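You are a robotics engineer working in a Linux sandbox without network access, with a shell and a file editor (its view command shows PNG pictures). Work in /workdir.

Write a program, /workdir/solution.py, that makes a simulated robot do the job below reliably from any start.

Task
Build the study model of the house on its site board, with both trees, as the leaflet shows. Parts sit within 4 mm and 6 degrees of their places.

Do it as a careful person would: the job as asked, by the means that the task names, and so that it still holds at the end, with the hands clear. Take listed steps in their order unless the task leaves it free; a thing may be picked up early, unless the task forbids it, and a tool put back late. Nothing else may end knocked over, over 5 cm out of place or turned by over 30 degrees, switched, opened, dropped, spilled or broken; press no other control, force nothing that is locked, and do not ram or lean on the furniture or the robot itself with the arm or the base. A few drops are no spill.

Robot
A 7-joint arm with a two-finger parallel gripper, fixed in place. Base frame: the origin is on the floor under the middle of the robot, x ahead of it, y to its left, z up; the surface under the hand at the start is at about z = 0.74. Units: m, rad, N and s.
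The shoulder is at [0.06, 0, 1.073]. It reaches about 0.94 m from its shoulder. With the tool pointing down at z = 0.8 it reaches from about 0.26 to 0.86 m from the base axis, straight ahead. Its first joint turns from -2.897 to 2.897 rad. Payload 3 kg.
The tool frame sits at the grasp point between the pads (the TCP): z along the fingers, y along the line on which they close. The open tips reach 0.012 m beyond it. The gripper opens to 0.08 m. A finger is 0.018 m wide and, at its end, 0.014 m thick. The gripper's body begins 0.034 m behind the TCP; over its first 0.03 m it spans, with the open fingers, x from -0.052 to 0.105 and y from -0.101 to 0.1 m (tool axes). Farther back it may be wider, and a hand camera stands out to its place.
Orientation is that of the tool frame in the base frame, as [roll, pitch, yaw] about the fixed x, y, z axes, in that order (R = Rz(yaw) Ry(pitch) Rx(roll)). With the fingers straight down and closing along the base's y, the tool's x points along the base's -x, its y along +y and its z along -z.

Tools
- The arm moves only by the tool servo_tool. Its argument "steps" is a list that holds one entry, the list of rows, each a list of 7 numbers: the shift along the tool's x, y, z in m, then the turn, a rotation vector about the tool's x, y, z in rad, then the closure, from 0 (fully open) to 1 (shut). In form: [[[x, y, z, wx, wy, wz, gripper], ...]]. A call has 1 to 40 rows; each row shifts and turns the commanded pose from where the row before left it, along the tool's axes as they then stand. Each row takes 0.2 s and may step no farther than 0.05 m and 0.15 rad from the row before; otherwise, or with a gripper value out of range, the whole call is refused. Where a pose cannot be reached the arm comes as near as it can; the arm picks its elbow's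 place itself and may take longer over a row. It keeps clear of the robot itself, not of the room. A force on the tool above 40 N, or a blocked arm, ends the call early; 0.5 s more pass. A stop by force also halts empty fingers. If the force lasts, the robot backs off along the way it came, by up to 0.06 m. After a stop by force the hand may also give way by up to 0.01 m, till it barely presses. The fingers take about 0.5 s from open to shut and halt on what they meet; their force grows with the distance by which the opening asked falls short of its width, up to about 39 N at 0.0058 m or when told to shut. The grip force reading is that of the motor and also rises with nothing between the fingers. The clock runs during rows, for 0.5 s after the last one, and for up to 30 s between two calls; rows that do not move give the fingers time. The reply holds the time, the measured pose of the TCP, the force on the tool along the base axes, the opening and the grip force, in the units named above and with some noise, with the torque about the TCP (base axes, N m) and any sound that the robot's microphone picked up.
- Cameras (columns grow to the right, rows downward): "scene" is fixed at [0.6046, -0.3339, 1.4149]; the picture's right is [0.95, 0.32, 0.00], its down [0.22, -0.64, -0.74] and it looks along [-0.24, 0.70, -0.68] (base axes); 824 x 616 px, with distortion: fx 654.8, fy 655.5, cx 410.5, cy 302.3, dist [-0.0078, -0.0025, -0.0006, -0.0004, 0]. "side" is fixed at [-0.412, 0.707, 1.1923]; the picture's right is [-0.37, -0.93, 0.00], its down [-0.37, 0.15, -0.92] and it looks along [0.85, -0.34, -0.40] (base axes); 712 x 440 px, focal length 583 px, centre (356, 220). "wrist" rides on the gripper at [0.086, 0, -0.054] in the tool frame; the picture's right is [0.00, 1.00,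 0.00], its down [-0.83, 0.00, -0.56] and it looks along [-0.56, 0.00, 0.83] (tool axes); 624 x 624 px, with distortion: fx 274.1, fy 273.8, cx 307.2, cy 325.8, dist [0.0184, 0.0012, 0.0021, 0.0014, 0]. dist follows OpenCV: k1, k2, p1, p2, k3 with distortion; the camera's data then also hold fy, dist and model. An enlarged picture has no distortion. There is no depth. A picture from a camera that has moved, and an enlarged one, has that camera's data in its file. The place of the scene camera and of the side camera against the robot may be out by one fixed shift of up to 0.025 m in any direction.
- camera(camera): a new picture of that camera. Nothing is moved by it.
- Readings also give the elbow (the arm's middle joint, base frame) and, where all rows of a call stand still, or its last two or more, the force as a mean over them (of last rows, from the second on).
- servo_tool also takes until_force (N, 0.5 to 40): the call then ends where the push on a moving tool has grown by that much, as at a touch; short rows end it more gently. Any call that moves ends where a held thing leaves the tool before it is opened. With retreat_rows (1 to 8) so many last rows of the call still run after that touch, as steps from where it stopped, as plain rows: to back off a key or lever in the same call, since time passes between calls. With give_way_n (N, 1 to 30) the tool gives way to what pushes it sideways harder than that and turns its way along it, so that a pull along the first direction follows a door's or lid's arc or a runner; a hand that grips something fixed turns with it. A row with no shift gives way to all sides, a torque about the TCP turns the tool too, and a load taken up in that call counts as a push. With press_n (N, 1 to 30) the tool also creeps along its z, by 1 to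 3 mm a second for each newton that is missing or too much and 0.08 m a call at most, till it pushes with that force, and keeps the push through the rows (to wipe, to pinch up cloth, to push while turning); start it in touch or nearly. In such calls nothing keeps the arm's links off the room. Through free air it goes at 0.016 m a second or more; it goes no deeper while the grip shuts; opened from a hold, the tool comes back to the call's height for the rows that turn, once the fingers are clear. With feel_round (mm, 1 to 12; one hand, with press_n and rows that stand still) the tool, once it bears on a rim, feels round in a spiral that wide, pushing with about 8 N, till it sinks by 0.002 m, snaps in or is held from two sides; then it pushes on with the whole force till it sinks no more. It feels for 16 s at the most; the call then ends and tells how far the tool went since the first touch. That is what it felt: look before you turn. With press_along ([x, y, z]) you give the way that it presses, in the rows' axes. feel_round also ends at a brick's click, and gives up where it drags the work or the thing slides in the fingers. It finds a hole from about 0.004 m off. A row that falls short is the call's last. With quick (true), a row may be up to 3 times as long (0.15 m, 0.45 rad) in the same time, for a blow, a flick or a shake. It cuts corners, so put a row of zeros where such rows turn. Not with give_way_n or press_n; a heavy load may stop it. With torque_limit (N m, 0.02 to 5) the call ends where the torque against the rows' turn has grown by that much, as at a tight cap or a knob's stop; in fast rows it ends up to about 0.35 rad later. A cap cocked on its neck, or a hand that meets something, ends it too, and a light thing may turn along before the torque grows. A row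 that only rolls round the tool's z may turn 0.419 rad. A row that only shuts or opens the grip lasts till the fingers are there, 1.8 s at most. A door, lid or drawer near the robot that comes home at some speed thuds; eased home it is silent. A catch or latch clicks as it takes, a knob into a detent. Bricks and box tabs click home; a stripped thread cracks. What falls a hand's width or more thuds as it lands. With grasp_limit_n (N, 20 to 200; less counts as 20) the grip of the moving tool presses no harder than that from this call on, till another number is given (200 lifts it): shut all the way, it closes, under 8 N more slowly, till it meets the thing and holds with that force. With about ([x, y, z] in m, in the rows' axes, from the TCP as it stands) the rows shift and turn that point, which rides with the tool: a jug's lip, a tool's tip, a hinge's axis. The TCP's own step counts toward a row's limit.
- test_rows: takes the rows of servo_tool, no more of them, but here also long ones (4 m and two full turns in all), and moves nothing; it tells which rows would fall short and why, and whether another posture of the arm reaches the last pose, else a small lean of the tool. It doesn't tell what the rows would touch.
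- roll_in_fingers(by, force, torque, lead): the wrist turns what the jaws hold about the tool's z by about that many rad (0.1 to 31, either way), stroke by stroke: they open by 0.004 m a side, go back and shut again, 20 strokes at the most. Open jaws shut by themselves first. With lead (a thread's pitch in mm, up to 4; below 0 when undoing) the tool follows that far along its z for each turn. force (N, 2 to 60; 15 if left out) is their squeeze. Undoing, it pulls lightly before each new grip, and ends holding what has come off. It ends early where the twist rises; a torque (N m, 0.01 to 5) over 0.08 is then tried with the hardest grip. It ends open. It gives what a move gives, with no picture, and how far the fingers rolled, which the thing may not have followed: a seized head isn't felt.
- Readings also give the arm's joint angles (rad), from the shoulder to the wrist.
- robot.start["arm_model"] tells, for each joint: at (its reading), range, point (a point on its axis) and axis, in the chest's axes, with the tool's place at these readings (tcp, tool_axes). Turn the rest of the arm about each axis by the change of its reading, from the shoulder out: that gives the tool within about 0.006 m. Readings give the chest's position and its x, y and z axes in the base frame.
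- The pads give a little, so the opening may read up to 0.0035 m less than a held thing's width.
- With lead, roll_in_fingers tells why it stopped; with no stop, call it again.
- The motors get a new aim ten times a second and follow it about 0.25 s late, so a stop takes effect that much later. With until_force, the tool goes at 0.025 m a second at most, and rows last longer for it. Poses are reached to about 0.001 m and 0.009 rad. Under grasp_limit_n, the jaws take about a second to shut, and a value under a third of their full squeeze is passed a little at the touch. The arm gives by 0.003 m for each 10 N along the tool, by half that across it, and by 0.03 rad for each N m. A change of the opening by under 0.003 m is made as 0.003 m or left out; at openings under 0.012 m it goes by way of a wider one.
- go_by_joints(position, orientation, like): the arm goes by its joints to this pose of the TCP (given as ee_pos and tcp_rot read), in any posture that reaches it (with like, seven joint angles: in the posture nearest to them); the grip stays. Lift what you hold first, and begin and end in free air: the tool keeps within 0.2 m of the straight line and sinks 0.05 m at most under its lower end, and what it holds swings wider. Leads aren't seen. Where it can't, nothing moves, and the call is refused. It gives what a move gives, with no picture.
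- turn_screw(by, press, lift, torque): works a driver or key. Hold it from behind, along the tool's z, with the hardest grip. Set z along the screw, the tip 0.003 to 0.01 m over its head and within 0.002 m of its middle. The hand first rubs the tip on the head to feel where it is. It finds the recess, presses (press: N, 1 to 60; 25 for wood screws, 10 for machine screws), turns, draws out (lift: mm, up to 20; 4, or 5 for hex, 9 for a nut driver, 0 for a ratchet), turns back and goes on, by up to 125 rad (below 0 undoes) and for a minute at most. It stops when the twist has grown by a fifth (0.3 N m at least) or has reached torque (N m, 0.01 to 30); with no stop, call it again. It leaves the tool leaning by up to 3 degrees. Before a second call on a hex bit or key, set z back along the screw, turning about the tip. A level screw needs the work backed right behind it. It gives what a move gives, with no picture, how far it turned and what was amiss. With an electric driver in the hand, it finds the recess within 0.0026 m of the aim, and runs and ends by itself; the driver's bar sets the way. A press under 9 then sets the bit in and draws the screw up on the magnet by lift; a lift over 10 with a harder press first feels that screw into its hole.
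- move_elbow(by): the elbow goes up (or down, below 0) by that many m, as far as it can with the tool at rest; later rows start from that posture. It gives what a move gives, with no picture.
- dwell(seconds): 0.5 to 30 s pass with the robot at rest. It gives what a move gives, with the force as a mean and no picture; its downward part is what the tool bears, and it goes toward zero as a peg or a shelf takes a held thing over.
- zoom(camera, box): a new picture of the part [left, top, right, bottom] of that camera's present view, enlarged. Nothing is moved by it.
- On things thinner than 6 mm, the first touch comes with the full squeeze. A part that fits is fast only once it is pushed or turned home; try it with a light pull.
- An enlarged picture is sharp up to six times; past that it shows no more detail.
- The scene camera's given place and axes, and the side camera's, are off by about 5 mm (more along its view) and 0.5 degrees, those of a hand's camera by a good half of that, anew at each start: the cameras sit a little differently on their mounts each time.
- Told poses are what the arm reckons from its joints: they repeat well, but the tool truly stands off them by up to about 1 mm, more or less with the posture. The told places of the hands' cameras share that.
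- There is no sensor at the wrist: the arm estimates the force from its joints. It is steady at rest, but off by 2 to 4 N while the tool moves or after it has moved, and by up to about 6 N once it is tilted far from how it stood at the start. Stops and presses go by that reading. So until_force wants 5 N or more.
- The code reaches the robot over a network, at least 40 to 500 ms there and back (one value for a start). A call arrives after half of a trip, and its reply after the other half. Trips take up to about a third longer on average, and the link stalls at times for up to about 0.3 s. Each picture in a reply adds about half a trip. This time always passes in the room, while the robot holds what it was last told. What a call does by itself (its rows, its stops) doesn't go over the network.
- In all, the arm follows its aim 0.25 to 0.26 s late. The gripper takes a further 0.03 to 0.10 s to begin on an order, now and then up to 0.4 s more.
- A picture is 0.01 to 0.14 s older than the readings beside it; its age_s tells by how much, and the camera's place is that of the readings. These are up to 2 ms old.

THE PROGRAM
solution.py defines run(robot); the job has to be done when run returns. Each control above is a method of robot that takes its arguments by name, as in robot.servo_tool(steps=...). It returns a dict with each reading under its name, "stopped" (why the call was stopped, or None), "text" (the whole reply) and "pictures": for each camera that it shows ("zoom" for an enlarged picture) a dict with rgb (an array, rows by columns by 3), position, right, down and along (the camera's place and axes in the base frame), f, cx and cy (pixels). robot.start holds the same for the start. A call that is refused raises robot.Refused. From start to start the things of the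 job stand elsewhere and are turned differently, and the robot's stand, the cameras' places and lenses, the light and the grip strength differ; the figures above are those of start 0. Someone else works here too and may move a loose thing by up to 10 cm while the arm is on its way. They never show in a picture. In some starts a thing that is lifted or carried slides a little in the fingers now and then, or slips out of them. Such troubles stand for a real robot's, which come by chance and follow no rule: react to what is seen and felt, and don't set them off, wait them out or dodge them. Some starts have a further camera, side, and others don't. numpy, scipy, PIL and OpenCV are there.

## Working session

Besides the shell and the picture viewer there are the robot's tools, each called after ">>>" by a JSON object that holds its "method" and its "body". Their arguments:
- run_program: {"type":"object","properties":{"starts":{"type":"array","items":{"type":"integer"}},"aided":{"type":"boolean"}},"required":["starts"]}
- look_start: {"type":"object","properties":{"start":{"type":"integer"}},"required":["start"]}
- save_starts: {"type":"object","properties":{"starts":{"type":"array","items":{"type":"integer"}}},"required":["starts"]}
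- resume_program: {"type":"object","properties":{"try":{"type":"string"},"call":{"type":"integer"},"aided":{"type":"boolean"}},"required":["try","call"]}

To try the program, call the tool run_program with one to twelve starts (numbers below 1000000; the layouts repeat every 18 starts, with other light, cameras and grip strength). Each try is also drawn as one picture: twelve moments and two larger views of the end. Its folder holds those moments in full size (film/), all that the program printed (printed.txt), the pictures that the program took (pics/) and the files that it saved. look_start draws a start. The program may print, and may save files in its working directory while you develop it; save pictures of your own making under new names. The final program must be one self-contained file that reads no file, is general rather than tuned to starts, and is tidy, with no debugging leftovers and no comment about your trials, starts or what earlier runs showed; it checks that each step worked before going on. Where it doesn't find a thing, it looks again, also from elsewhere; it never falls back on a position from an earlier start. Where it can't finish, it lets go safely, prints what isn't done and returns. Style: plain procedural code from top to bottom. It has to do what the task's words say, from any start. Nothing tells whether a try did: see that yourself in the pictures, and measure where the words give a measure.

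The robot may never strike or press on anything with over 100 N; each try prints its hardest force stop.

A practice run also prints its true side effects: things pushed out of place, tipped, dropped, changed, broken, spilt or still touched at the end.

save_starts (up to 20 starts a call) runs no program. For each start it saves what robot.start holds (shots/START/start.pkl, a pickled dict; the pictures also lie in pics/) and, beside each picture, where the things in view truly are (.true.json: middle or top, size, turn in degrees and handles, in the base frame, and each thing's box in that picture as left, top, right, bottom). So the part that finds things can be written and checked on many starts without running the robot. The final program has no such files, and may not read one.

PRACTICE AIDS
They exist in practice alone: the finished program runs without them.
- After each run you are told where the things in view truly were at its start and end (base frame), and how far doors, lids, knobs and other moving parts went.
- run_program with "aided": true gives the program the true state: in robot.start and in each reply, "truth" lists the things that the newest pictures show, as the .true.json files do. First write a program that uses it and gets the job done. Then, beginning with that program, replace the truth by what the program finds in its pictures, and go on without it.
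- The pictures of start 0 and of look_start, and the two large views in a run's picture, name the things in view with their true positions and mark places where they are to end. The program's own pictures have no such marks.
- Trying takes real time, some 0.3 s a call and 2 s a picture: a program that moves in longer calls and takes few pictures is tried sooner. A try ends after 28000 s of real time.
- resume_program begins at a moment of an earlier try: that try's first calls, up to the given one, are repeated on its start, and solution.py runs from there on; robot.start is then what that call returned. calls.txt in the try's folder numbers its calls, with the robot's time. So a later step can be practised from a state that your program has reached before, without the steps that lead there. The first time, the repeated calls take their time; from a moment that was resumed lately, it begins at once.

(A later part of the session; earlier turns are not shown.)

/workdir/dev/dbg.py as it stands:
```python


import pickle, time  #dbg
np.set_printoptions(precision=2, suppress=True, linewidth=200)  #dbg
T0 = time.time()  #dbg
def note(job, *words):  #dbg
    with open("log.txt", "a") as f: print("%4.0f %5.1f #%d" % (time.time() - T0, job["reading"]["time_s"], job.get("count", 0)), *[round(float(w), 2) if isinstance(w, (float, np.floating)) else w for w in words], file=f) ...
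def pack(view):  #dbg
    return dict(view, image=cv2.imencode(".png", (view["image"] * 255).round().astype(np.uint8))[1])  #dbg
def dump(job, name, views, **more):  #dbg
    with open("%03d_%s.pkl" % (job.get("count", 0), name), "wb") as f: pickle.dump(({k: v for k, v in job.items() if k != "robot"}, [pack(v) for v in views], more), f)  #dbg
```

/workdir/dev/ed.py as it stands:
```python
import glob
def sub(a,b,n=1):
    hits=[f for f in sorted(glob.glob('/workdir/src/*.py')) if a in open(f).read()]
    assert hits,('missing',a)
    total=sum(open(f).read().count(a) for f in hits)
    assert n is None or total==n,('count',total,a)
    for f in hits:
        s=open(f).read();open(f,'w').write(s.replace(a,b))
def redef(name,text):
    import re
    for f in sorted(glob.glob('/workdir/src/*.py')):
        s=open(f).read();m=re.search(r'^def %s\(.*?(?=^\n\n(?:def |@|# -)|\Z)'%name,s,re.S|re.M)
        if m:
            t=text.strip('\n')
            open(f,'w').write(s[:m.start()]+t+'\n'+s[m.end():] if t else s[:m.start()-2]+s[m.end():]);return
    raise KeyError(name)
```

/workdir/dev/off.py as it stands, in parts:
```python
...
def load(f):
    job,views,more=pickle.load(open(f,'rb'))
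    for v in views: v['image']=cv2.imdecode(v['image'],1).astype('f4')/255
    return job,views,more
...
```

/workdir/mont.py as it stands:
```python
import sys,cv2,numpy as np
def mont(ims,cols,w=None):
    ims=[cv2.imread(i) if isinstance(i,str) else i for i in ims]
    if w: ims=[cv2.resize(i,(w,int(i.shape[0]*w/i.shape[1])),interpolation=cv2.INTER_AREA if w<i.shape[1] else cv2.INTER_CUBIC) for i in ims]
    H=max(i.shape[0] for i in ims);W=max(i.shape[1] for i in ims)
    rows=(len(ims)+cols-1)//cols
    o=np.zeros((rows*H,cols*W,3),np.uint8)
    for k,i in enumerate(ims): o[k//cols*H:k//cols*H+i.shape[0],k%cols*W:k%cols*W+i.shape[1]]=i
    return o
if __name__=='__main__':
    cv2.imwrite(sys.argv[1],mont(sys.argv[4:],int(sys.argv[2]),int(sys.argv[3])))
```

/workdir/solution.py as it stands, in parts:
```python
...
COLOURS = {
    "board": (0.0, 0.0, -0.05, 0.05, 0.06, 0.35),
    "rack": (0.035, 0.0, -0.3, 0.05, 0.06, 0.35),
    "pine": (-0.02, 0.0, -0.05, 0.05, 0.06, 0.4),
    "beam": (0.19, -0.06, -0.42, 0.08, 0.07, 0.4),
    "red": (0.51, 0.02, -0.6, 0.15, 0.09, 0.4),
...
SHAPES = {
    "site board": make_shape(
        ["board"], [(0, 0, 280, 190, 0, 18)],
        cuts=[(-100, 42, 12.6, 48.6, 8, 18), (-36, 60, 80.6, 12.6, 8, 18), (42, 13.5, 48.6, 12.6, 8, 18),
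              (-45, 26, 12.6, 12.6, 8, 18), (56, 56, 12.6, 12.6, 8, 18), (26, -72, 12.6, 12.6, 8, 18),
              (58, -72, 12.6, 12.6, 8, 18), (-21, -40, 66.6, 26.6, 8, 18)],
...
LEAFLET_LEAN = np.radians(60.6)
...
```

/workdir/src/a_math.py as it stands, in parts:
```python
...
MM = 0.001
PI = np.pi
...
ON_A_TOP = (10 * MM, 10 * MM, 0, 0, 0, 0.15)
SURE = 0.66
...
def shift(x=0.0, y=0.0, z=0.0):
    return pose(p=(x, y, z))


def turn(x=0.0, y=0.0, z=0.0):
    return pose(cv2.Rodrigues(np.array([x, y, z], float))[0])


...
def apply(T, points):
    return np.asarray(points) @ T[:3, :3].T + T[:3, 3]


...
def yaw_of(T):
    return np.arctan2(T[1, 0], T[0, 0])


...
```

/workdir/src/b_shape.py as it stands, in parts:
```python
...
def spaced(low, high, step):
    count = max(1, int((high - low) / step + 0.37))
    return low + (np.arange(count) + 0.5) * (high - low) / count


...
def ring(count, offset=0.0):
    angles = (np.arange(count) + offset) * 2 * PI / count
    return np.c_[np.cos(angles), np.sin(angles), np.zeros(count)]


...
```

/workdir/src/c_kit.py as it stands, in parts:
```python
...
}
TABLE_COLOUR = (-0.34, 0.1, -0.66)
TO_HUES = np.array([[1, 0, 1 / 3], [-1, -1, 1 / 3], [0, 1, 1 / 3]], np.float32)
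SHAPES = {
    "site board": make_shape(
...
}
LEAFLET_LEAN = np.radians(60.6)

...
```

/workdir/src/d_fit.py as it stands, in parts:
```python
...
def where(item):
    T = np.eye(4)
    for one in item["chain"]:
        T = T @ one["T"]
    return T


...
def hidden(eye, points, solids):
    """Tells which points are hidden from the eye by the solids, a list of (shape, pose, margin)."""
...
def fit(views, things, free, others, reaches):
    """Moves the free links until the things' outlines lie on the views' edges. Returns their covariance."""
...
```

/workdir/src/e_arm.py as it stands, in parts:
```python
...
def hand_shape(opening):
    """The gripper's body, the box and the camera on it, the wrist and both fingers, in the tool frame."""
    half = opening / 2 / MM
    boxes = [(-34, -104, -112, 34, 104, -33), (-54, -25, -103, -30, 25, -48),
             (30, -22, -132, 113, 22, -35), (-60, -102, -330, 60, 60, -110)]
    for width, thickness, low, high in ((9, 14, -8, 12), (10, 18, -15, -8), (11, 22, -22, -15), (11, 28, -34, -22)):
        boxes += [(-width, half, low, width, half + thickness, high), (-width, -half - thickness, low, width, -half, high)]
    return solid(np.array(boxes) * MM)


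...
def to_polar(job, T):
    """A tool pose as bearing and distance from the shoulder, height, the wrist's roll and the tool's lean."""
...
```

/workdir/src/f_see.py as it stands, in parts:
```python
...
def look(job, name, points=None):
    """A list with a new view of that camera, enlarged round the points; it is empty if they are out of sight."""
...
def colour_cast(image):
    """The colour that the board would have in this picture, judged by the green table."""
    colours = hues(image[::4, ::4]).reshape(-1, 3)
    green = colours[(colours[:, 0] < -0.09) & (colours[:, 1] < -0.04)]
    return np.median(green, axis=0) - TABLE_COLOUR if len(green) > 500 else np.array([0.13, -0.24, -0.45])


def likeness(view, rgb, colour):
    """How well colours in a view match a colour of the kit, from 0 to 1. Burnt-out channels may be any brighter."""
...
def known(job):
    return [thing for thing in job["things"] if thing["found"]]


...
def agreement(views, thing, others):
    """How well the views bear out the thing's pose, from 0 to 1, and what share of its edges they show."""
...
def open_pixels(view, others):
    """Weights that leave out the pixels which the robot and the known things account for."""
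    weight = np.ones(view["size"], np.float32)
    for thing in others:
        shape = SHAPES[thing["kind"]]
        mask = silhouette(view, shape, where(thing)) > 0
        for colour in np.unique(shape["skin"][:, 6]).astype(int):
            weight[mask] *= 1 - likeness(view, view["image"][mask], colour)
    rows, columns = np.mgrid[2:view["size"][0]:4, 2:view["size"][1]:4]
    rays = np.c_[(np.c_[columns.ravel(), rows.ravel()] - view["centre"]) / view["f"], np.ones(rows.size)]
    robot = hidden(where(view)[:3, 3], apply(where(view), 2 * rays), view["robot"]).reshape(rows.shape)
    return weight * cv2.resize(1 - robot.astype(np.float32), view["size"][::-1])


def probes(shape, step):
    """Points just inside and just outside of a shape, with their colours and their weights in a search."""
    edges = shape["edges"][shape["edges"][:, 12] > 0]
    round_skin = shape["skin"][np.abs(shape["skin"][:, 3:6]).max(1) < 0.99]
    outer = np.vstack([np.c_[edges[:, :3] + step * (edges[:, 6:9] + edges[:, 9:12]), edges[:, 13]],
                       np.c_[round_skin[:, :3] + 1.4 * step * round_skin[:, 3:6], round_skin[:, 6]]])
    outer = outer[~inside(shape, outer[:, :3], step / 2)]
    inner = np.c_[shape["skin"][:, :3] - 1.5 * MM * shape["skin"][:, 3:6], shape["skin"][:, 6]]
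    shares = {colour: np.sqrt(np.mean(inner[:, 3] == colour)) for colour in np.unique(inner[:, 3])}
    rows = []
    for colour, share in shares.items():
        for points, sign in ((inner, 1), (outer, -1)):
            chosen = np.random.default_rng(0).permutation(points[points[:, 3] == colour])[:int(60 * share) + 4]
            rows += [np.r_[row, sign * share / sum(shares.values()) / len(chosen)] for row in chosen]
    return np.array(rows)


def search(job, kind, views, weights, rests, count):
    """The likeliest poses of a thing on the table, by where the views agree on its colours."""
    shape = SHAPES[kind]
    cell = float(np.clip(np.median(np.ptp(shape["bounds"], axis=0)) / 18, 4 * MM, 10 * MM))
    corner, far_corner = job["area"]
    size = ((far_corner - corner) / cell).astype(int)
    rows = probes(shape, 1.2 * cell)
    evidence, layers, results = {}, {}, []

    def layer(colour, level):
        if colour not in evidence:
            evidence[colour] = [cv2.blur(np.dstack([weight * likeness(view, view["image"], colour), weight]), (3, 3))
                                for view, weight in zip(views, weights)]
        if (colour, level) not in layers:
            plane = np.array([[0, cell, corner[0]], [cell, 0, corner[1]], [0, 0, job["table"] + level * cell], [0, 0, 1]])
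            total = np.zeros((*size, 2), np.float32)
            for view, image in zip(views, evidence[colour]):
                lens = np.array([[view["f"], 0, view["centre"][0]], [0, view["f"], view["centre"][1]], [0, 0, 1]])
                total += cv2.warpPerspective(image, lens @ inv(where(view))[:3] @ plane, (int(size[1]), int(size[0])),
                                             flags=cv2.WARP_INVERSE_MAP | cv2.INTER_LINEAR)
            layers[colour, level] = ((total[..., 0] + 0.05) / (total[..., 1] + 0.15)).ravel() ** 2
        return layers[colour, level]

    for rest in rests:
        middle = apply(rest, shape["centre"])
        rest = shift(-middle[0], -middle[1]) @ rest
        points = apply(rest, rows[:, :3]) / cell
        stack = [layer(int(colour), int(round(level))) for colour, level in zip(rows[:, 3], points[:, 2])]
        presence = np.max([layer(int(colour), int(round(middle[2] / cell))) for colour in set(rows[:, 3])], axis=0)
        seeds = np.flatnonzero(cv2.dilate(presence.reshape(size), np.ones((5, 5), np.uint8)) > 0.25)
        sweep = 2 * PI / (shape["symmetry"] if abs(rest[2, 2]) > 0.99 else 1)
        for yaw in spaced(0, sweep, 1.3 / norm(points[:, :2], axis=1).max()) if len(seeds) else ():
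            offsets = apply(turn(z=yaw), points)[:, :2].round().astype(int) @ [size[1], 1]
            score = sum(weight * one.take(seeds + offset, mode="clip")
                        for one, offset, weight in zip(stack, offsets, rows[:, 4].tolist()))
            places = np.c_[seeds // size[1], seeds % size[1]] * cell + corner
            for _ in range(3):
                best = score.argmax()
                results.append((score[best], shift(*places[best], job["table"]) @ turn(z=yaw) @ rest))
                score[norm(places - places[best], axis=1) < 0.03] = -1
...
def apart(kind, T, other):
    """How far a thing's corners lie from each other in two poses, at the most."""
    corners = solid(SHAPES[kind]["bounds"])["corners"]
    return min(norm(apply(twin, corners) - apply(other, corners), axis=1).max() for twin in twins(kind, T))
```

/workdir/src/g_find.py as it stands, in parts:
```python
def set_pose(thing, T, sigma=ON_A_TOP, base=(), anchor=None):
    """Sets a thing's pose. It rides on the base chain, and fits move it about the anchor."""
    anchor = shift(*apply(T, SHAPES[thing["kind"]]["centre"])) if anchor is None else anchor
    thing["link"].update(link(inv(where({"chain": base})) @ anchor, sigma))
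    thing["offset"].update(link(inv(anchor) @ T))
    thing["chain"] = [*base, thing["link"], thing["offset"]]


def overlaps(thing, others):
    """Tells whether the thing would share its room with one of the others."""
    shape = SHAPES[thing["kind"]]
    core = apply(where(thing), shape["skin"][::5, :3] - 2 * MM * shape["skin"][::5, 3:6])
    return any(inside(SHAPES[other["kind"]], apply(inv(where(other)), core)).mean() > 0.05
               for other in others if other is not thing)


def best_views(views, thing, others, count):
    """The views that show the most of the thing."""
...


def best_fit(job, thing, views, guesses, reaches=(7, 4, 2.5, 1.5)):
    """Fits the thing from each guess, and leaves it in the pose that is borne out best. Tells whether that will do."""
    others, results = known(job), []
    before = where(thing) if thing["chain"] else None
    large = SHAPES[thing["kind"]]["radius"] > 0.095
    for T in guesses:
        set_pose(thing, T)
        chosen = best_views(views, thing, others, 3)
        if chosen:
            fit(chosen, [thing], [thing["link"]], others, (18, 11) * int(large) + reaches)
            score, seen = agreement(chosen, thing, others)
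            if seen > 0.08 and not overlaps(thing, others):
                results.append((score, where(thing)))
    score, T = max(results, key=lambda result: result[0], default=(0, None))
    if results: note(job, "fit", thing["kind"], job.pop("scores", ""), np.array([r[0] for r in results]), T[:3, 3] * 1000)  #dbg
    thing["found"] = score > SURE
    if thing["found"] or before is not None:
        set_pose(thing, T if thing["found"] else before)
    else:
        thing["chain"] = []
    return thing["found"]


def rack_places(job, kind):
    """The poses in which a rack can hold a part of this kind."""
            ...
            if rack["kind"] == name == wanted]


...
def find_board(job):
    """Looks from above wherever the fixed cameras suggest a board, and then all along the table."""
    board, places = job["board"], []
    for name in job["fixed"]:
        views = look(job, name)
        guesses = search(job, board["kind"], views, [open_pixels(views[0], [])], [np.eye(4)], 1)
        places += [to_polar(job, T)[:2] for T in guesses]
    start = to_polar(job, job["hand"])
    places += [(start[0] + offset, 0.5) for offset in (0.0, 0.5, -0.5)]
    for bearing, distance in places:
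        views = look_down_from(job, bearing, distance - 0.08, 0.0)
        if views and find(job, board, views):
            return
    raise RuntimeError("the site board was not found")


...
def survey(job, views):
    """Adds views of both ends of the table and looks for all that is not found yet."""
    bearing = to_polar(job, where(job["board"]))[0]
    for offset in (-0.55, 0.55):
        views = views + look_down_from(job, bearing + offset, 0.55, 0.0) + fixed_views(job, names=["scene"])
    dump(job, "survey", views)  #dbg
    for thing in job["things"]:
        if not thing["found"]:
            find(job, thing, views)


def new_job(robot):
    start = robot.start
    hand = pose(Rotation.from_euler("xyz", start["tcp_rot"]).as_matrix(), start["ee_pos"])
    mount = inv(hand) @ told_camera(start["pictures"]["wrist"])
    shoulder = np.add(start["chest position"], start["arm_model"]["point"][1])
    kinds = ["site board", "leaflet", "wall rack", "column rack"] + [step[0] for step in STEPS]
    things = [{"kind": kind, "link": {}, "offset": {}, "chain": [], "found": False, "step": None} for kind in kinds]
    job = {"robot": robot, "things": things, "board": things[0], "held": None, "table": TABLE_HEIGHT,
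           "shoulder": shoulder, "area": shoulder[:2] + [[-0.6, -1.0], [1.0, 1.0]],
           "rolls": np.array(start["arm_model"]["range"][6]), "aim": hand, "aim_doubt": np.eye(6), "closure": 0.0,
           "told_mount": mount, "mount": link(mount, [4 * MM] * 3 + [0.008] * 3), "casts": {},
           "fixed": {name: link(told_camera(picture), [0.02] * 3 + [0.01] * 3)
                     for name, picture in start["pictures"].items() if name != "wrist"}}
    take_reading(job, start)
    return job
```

View /tmp/a.png

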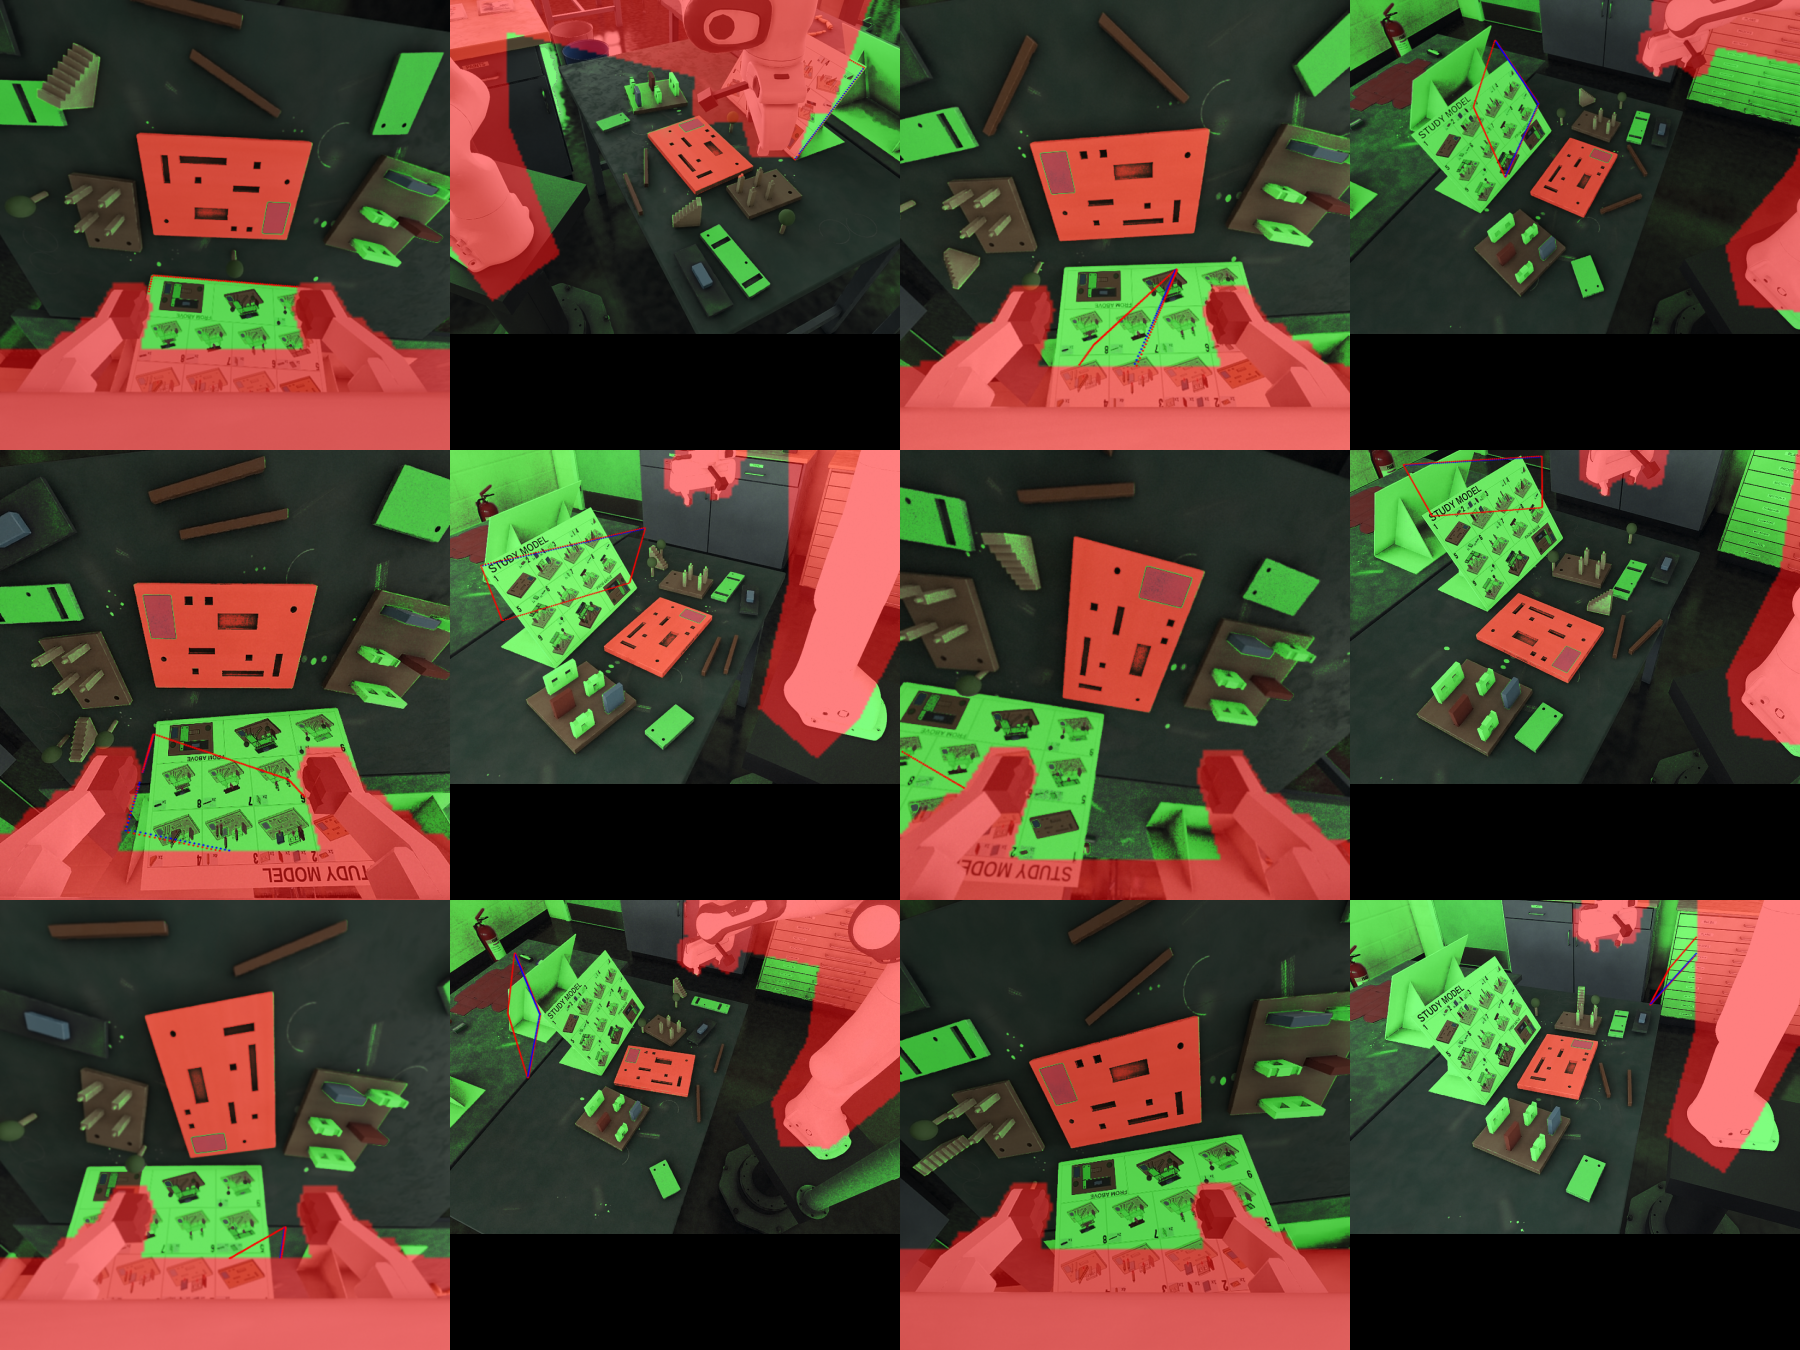

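```bash
cd /workdir && python3 - <<'EOF'
exec(open('/workdir/dev/ed.py').read())
sub("boxes = [(-34, -104, -112, 34, 104, -33), (-54,","boxes = [(-18, -104, -41, 18, 104, -34), (-34, -104, -112, 34, 104, -40), (-54,")
sub('''def search(job, kind, views, weights, rests, count):
    """The likeliest poses of a thing on the table, by where the views agree on its colours."""
    shape = SHAPES[kind]
''','''def search(job, kind, views, stances, count, area=None):
    """The likeliest poses of a thing, by where the views agree on its colours.

    A stance is a pose over the table and the angle by which that may be turned about the vertical.
    """
    shape, weights = SHAPES[kind], [open_pixels(view, known(job)) for view in views]
''')
sub('''    corner, far_corner = job["area"]
''','''    corner, far_corner = job["area"] if area is None else area
''')
sub("    for rest in rests:\n","    for rest, sweep in stances:\n")
sub('''        sweep = 2 * PI / (shape["symmetry"] if abs(rest[2, 2]) > 0.99 else 1)
''','')
sub("(total[..., 0] + 0.05) / (total[..., 1] + 0.15)","(total[..., 0] + 0.1) / (total[..., 1] + 0.3)")
sub('''    rows, columns = np.mgrid[2:view["size"][0]:4, 2:view["size"][1]:4]
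    rays = np.c_[(np.c_[columns.ravel(), rows.ravel()] - view["centre"]) / view["f"], np.ones(rows.size)]
    robot = hidden(where(view)[:3, 3], apply(where(view), 2 * rays), view["robot"]).reshape(rows.shape)
    return weight * cv2.resize(1 - robot.astype(np.float32), view["size"][::-1])
''','''    if "no_robot" not in view:
        rows, columns = np.mgrid[2:view["size"][0]:4, 2:view["size"][1]:4]
        rays = np.c_[(np.c_[columns.ravel(), rows.ravel()] - view["centre"]) / view["f"], np.ones(rows.size)]
        robot = hidden(where(view)[:3, 3], apply(where(view), 2 * rays), view["robot"]).reshape(rows.shape)
        view["no_robot"] = cv2.resize(1 - robot.astype(np.float32), view["size"][::-1])
    return weight * view["no_robot"]
''')
redef('best_fit','''
def best_fit(job, thing, views, guesses, reaches=(7, 4, 2.5, 1.5), sigma=ON_A_TOP):
    """Fits the thing from each guess, and leaves it in the pose that is borne out best. Tells whether that will do."""
    others, results = known(job), []
    before = where(thing) if thing["chain"] else None
    for T in guesses:
        set_pose(thing, T, sigma)
        chosen = best_views(views, thing, others, 3)
        if chosen:
            fit(chosen, [thing], [thing["link"]], others, reaches)
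            score, seen = agreement(chosen, thing, others)
            if seen > 0.08 and not overlaps(thing, others):
                results.append((score, where(thing)))
    score, T = max(results, key=lambda result: result[0], default=(0, None))
    if results: note(job, "fit", thing["kind"], job.pop("scores", ""), np.array([r[0] for r in results]), T[:3, 3] * 1000)  #dbg
    thing["score"] = score  #dbg
    thing["found"] = score > SURE
    if thing["found"] or before is not None:
        set_pose(thing, T if thing["found"] else before)
    else:
        thing["chain"] = []
    return thing["found"]
''')
redef('find','''
def find(job, thing, views, sigma=ON_A_TOP):
    """Looks for a thing all over the views."""
    kind, shape = thing["kind"], SHAPES[thing["kind"]]
    if kind == "leaflet":
        board = where(job["board"])
        facing = turn(z=to_polar(job, board)[0] - PI / 2 - 1.0) @ shift(z=2 * MM) @ turn(x=LEAFLET_LEAN)
        guesses = search(job, kind, views, [(facing, 2.0)], 6, board[:2, 3] + [[-0.55], [0.55]])
        return best_fit(job, thing, views, guesses, (20, 12, 7, 4, 2.5))
    if best_fit(job, thing, views, rack_places(job, kind), (2.5, 1.5)):
        return True
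    guesses = search(job, kind, views, [(np.eye(4), 2 * PI / shape["symmetry"])], 3)
    guesses += [T @ turn(z=PI) for T in guesses if all(apart(kind, T @ turn(z=PI), U) > 0.02 for U in guesses)]
    return best_fit(job, thing, views, guesses, (18, 11) * int(shape["radius"] > 0.095) + (7, 4, 2.5, 1.5), sigma)
''')
sub('''        views = look(job, name)
        guesses = search(job, board["kind"], views, [open_pixels(views[0], [])], [np.eye(4)], 1)
        places += [to_polar(job, T)[:2] for T in guesses]
''','''        places += [to_polar(job, T)[:2] for T in search(job, board["kind"], look(job, name), [(np.eye(4), 2 * PI)], 1)]
''')
sub("if views and find(job, board, views):","if views and find(job, board, views, (0.01, 0.01, 0.005, 0.01, 0.01, 0.15)):")
EOF
cat > t9.py <<'EOF'
exec(open('dev/off.py').read())
def note(*a): pass
for s in map(int,sys.argv[1:]):
    job,V,_=load(f'dev/lab{s}.pkl');ref=[(t['kind'],where(t)) for t in known(job)];t0=time.time()
    for v in V: v['cast']=colour_cast(v['image']);v['robot'][0]=(hand_shape(.08),)+v['robot'][0][1:]
    for t in job['things'][1:]: t['found']=False;t['chain']=[]
    o=[]
    for t in job['things'][1:]:
        find(job,t,V)
        e=min([apart(t['kind'],where(t),T)*1000 for k,T in ref if k==t['kind']],default=-1) if t['found'] else 999
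        if t['kind']=='leaflet': o.append('leaflet %s %.0f %.2f %s'%(where(t)[:2,3],np.degrees(yaw_of(where(t))),t['score'],(agreement(best_views(V,t,[],3),t,[]),t['parts'])[1]))
        elif e>1.5 or t['score']<.8: o.append('%s e%.1f s%.2f'%(t['kind'],e,t['score']))
    print(s,'%.0fs'%(time.time()-t0),'; '.join(o))
EOF
python3 t9.py 0 1 2 3 4 5 > /tmp/1 & python3 t9.py 7 8 10 13 15 17 >/tmp/2; wait; cat /tmp/1 /tmp/2
```

```text
0 27s leaflet [0.54 0.65] -47 0.72 [0.72 0.82]; wall rack e999.0 s0.25; blue wall e999.0 s0.63; red wall e999.0 s0.57; window wall e595.5 s0.73; notched wall e999.0 s0.61; notched wall e999.0 s0.61
1 21s leaflet [0.52 0.62] -49 0.75 [0.75 0.8 ]; column rack e0.1 s0.78; blue wall e1.7 s0.96; red wall e81.6 s0.96; window wall e999.0 s0.00; column e2.6 s0.85; column e2.4 s0.82; column e0.9 s0.77; staircase e17.2 s0.70; long slab e12.2 s0.86; notched wall e2.0 s0.94; beam e410.2 s0.77; roof e12.9 s0.76; tree e-1.0 s0.77; tree e-1.0 s0.71
2 22s leaflet [0.65 0.56] -48 0.77 [0.77 0.82]; wall rack e0.1 s0.76; long slab e999.0 s0.55
3 27s leaflet [0.61 0.59] -51 0.73 [0.73 0.81]; wall rack e999.0 s0.34; blue wall e999.0 s0.63; red wall e999.0 s0.65; window wall e999.0 s0.61; notched wall e999.0 s0.62; notched wall e999.0 s0.62
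4 28s leaflet [0.43 0.64] -42 0.73 [0.73 0.79]; wall rack e999.0 s0.28; blue wall e6.0 s0.71; red wall e999.0 s0.57; window wall e10.7 s0.68; terrace slab e112.9 s0.76; notched wall e7.7 s0.66; notched wall e999.0 s0.54
5 25s leaflet [0.68 0.  ] -88 0.75 [0.73 0.77]; wall rack e0.1 s0.80; staircase e892.7 s0.89; long slab e12.6 s0.72
7 31s leaflet [0.56 0.51] -48 0.75 [0.75 0.8 ]; wall rack e999.0 s0.35; blue wall e6.0 s0.74; red wall e999.0 s0.64; window wall e1164.2 s0.76; terrace slab e112.9 s0.75; notched wall e6.5 s0.68; notched wall e999.0 s0.63; beam e999.0 s0.53
8 21s leaflet [0.66 0.47] -45 0.73 [0.73 0.78]; wall rack e0.2 s0.71; column rack e0.2 s0.79; long slab e195.9 s0.66
10 26s leaflet [0.67 0.47] -43 0.77 [0.77 0.79]; wall rack e999.0 s0.64; column rack e0.2 s0.79; blue wall e999.0 s0.66; red wall e6.0 s0.70; window wall e6.0 s0.67; staircase e1.5 s0.92; notched wall e999.0 s0.59; notched wall e999.0 s0.59
13 25s leaflet [0.59 0.47] -36 0.67 [0.67 0.77]; wall rack e0.2 s0.79
15 24s leaflet [0.4 0.7] -43 0.75 [0.75 0.81]; wall rack e999.0 s0.34; blue wall e6.0 s0.67; red wall e9.4 s0.78; window wall e7.8 s0.68; terrace slab e113.3 s0.74; notched wall e999.0 s0.63; notched wall e999.0 s0.63
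17 22s leaflet [ 0.68 -0.07] -90 0.82 [0.82 0.79]; wall rack e0.1 s0.77
```

```bash
cd /workdir && python3 - <<'EOF'
exec(open('/workdir/dev/ed.py').read())
sub('''}
TABLE_COLOUR = (-0.34, 0.1, -0.66)
''','''    "table": (-0.34, 0.1, -0.66, 0.065, 0.045, 0.35),
}
TABLE = list(COLOURS).index("table")
''')
sub("- TABLE_COLOUR if",'- COLOURS["table"][:3] if')
sub("[:int(60 * share) + 4]","[:int(110 * share) + 4]")
redef('search','''
def evidence(view, weight, colour):
    """For each pixel, how much it speaks for the colour and how much it has to say. The bare table says most."""
    own = likeness(view, view["image"], colour)
    weight = weight * np.minimum(own + likeness(view, view["image"], TABLE) + 0.25, 1)
    return cv2.blur(np.dstack([weight * own, weight]), (3, 3))


def top_grid(job, cell):
    """The corner of a grid over the table, and a mask of its cells that lie on the top."""
    corner = job["top"].min(0) - 0.1
    mask = np.zeros(((job["top"].max(0) + 0.1 - corner) / cell).astype(int), np.uint8)
    return corner, cv2.fillConvexPoly(mask, ((job["top"] - corner) / cell)[:, ::-1].astype(np.int32), 1)


def level_map(views, evidences, corner, cell, size, height):
    """How far the views agree on a colour in each cell of a level grid."""
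    plane = np.array([[0, cell, corner[0]], [cell, 0, corner[1]], [0, 0, height], [0, 0, 1]])
    total = np.zeros((*size, 2), np.float32)
    for view, image in zip(views, evidences):
        lens = np.array([[view["f"], 0, view["centre"][0]], [0, view["f"], view["centre"][1]], [0, 0, 1]])
        total += cv2.warpPerspective(image, lens @ inv(where(view))[:3] @ plane, size[::-1],
                                     flags=cv2.WARP_INVERSE_MAP | cv2.INTER_LINEAR)
    return ((total[..., 0] + 0.1) / (total[..., 1] + 0.3)) ** 2


def find_top(job, views):
    """Learns the outline of the table's top."""
    cell = 5 * MM
    corner, mask = top_grid(job, cell)
    evidences = [evidence(view, open_pixels(view, []), TABLE) for view in views]
    green = level_map(views, evidences, corner, cell, mask.shape, job["table"]) > 0.5
    green = cv2.morphologyEx(green.astype(np.uint8), cv2.MORPH_OPEN, np.ones((7, 7), np.uint8))
    if green.sum() * cell ** 2 > 0.2:
        job["top"] = cv2.convexHull(np.argwhere(green).astype(np.int32))[:, 0] * cell + corner


def search(job, kind, views, stances, count):
    """The likeliest poses of a thing, by where the views agree on its colours.

    A stance is a pose over the table and the angle by which that may be turned about the vertical.
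    """
    shape, weights = SHAPES[kind], [open_pixels(view, known(job)) for view in views]
    cell = float(np.clip(np.median(np.ptp(shape["bounds"], axis=0)) / 22, 3.5 * MM, 10 * MM))
    corner, top = top_grid(job, cell)
    rows = probes(shape, 1.3 * cell)
    colours = rows[:, 3].astype(int)
    evidences = {colour: [evidence(*pair, colour) for pair in zip(views, weights)] for colour in set(colours)}

    @functools.lru_cache(maxsize=None)
    def layer(colour, level):
        return level_map(views, evidences[colour], corner, cell, top.shape, job["table"] + level * cell)

    results = []
    for rest, sweep in stances:
        centre = apply(rest, shape["centre"])
        rest = shift(-centre[0], -centre[1]) @ rest
        points = apply(rest, rows[:, :3]) / cell
        stack = [layer(colour, round(level)).ravel() for colour, level in zip(colours, points[:, 2])]
        presence = np.max([layer(colour, round(centre[2] / cell)) for colour in evidences], axis=0)
        seeds = np.flatnonzero(cv2.dilate(presence, np.ones((7, 7), np.uint8)) * top > 0.3)
        places = np.c_[np.unravel_index(seeds, top.shape)] * cell + corner
        for yaw in spaced(0, sweep, 1.3 / norm(points[:, :2], axis=1).max()) if len(seeds) else ():
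            offsets = apply(turn(z=yaw), points)[:, :2].round().astype(int) @ [top.shape[1], 1]
            score = sum(weight * one.take(seeds + offset, mode="clip")
                        for one, offset, weight in zip(stack, offsets, rows[:, 4].tolist()))
            for _ in range(3):
                best = score.argmax()
                results.append((score[best], shift(*places[best], job["table"]) @ turn(z=yaw) @ rest))
                score[np.abs(places - places[best]).max(1) < 0.03] = -1
    chosen = []
    for score, T in sorted(results, key=lambda result: -result[0]):
        if score > 0.08 and len(chosen) < count and all(apart(kind, T, other) > 4 * cell for other in chosen):
            chosen.append(T)
            job.setdefault("scores", []).append(round(float(score), 2))  #dbg
    return chosen
''')
sub('''        board = where(job["board"])
        facing = turn(z=to_polar(job, board)[0] - PI / 2 - 1.0) @ shift(z=2 * MM) @ turn(x=LEAFLET_LEAN)
        guesses = search(job, kind, views, [(facing, 2.0)], 6, board[:2, 3] + [[-0.55], [0.55]])
        return best_fit(job, thing, views, guesses, (20, 12, 7, 4, 2.5))
''','''        facing = turn(z=to_polar(job, where(job["board"]))[0] - PI / 2 - 1.0) @ shift(z=2 * MM) @ turn(x=LEAFLET_LEAN)
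        return best_fit(job, thing, views, search(job, kind, views, [(facing, 2.0)], 4))
''')
sub('''    if best_fit(job, thing, views, rack_places(job, kind), (2.5, 1.5)):
        return True
    guesses = search(job, kind, views, [(np.eye(4), 2 * PI / shape["symmetry"])], 3)
    guesses += [T @ turn(z=PI) for T in guesses if all(apart(kind, T @ turn(z=PI), U) > 0.02 for U in guesses)]
    return best_fit(job, thing, views, guesses, (18, 11) * int(shape["radius"] > 0.095) + (7, 4, 2.5, 1.5), sigma)
''','''    if best_fit(job, thing, views, rack_places(job, kind)):
        return True
    return best_fit(job, thing, views, search(job, kind, views, [(np.eye(4), 2 * PI / shape["symmetry"])], 4), sigma)
''')
redef('best_fit','''
def try_pose(job, thing, views, T, sigma, reach):
    """Fits the thing from a pose that is out by up to the reach (mm). Returns how well it fits, and where."""
    others = known(job)
    set_pose(thing, T, sigma)
    views = best_views(views, thing, others, 3)
    fit(views, [thing], [thing["link"]], others, [step for step in (20, 12, 7, 4, 2.5, 1.5) if step <= reach])
    score, seen = agreement(views, thing, others)
    return (score if seen > 0.08 and not overlaps(thing, others) else 0.0), where(thing)


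def best_fit(job, thing, views, guesses, sigma=ON_A_TOP):
    """Fits the thing from each guess, and leaves it in the pose that is borne out best. Tells whether that will do."""
    shape, results = SHAPES[thing["kind"]], []
    before = where(thing) if thing["chain"] else None
    for reach, T in itertools.product((4, max(7, shape["radius"] / MM / 4)), guesses):
        if not results or max(score for score, _ in results) < 0.88:
            results.append(try_pose(job, thing, views, T, sigma, reach))
    score, T = max(results, key=lambda result: result[0], default=(0, None))
    if score > 0.3 and shape["symmetry"] == 1 and T[2, 2] > 0.9:
        results.append(try_pose(job, thing, views, T @ turn(z=PI), sigma, 4))
        score, T = max(results, key=lambda result: result[0])
    if results: note(job, "fit", thing["kind"], job.pop("scores", ""), np.array([r[0] for r in results]), T[:3, 3] * 1000)  #dbg
    thing["score"] = score  #dbg
    thing["found"] = score > (0.55 if thing["kind"] in FURNISHINGS else SURE)
    if thing["found"] or before is not None:
        set_pose(thing, T if thing["found"] else before)
    else:
        thing["chain"] = []
    return thing["found"]
''')
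sub('''"area": shoulder[:2] + [[-0.6, -1.0], [1.0, 1.0]],''','''"top": shoulder[:2] + ring(16)[:, :2],''')
sub('''["site board", "leaflet", "wall rack", "column rack"] + [step''','''["site board", *FURNISHINGS] + [step''')
sub("LEAFLET_LEAN = np","FURNISHINGS = (\"leaflet\", \"wall rack\", \"column rack\")\nLEAFLET_LEAN = np")
sub('''    dump(job, "survey", views)  #dbg
''','''    dump(job, "survey", views)  #dbg
    find_top(job, views)
''')
EOF
sed -i "s/^    o=\[\]/    o=[];job['top']=job['shoulder'][:2]+ring(16)[:,:2];find_top(job,V);o.append('top %.2f'%cv2.contourArea(job['top'].astype('f4')))/" t9.py
python3 t9.py 0 1 2 3 4 5 > /tmp/1 & python3 t9.py 7 8 10 13 15 17 >/tmp/2; wait; cat /tmp/1 /tmp/2
```

```text
0 29s top 0.80; leaflet [0.54 0.65] -46 0.72 [0.72 0.83]; wall rack e999.0 s0.23; blue wall e999.0 s0.63; red wall e999.0 s0.58; window wall e999.0 s0.65; notched wall e9.5 s0.66; notched wall e999.0 s0.55; tree e2.5 s0.94; tree e1.8 s0.92
1 42s top 1.89; leaflet [0.53 0.62] -46 0.69 [0.69 0.82]; column rack e0.1 s0.78; blue wall e147.9 s0.95; window wall e999.0 s0.42; column e2.5 s0.86; column e2.4 s0.83; column e1.3 s0.77; staircase e892.1 s0.71; long slab e12.2 s0.86; terrace slab e999.0 s0.00; notched wall e2.4 s0.94; beam e0.2 s0.77; roof e12.7 s0.73; tree e-1.0 s0.73; tree e-1.0 s0.72
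2 21s top 0.82; leaflet [0.65 0.56] -48 0.76 [0.76 0.82]; wall rack e0.3 s0.75
3 20s top 0.80; leaflet [0.61 0.59] -52 0.74 [0.74 0.81]; wall rack e0.1 s0.74
4 23s top 0.76; leaflet [0.43 0.64] -42 0.73 [0.73 0.78]; wall rack e999.0 s0.28; blue wall e6.8 s0.70; red wall e999.0 s0.64; window wall e11.0 s0.68; notched wall e10.5 s0.69; notched wall e999.0 s0.60
5 16s top 0.81; leaflet [0.68 0.  ] -88 0.72 [0.72 0.78]
7 19s top 0.82; leaflet [0.56 0.51] -48 0.75 [0.75 0.8 ]; wall rack e0.1 s0.78; beam e999.0 s0.53; tree e3.3 s0.92
8 23s top 0.77; leaflet [0.66 0.47] -45 0.73 [0.73 0.78]; wall rack e0.2 s0.71; column rack e0.2 s0.79
10 22s top 0.82; leaflet [0.67 0.47] -43 0.76 [0.76 0.79]; wall rack e0.7 s0.64; column rack e0.2 s0.79
13 21s top 0.83; leaflet [0.6  0.47] -37 0.63 [0.63 0.77]; wall rack e0.2 s0.79
15 21s top 0.76; leaflet [0.4  0.71] -43 0.78 [0.78 0.79]; wall rack e0.2 s0.71
17 17s top 0.81; leaflet [ 0.68 -0.08] -90 0.83 [0.83 0.79]; wall rack e0.1 s0.77
```

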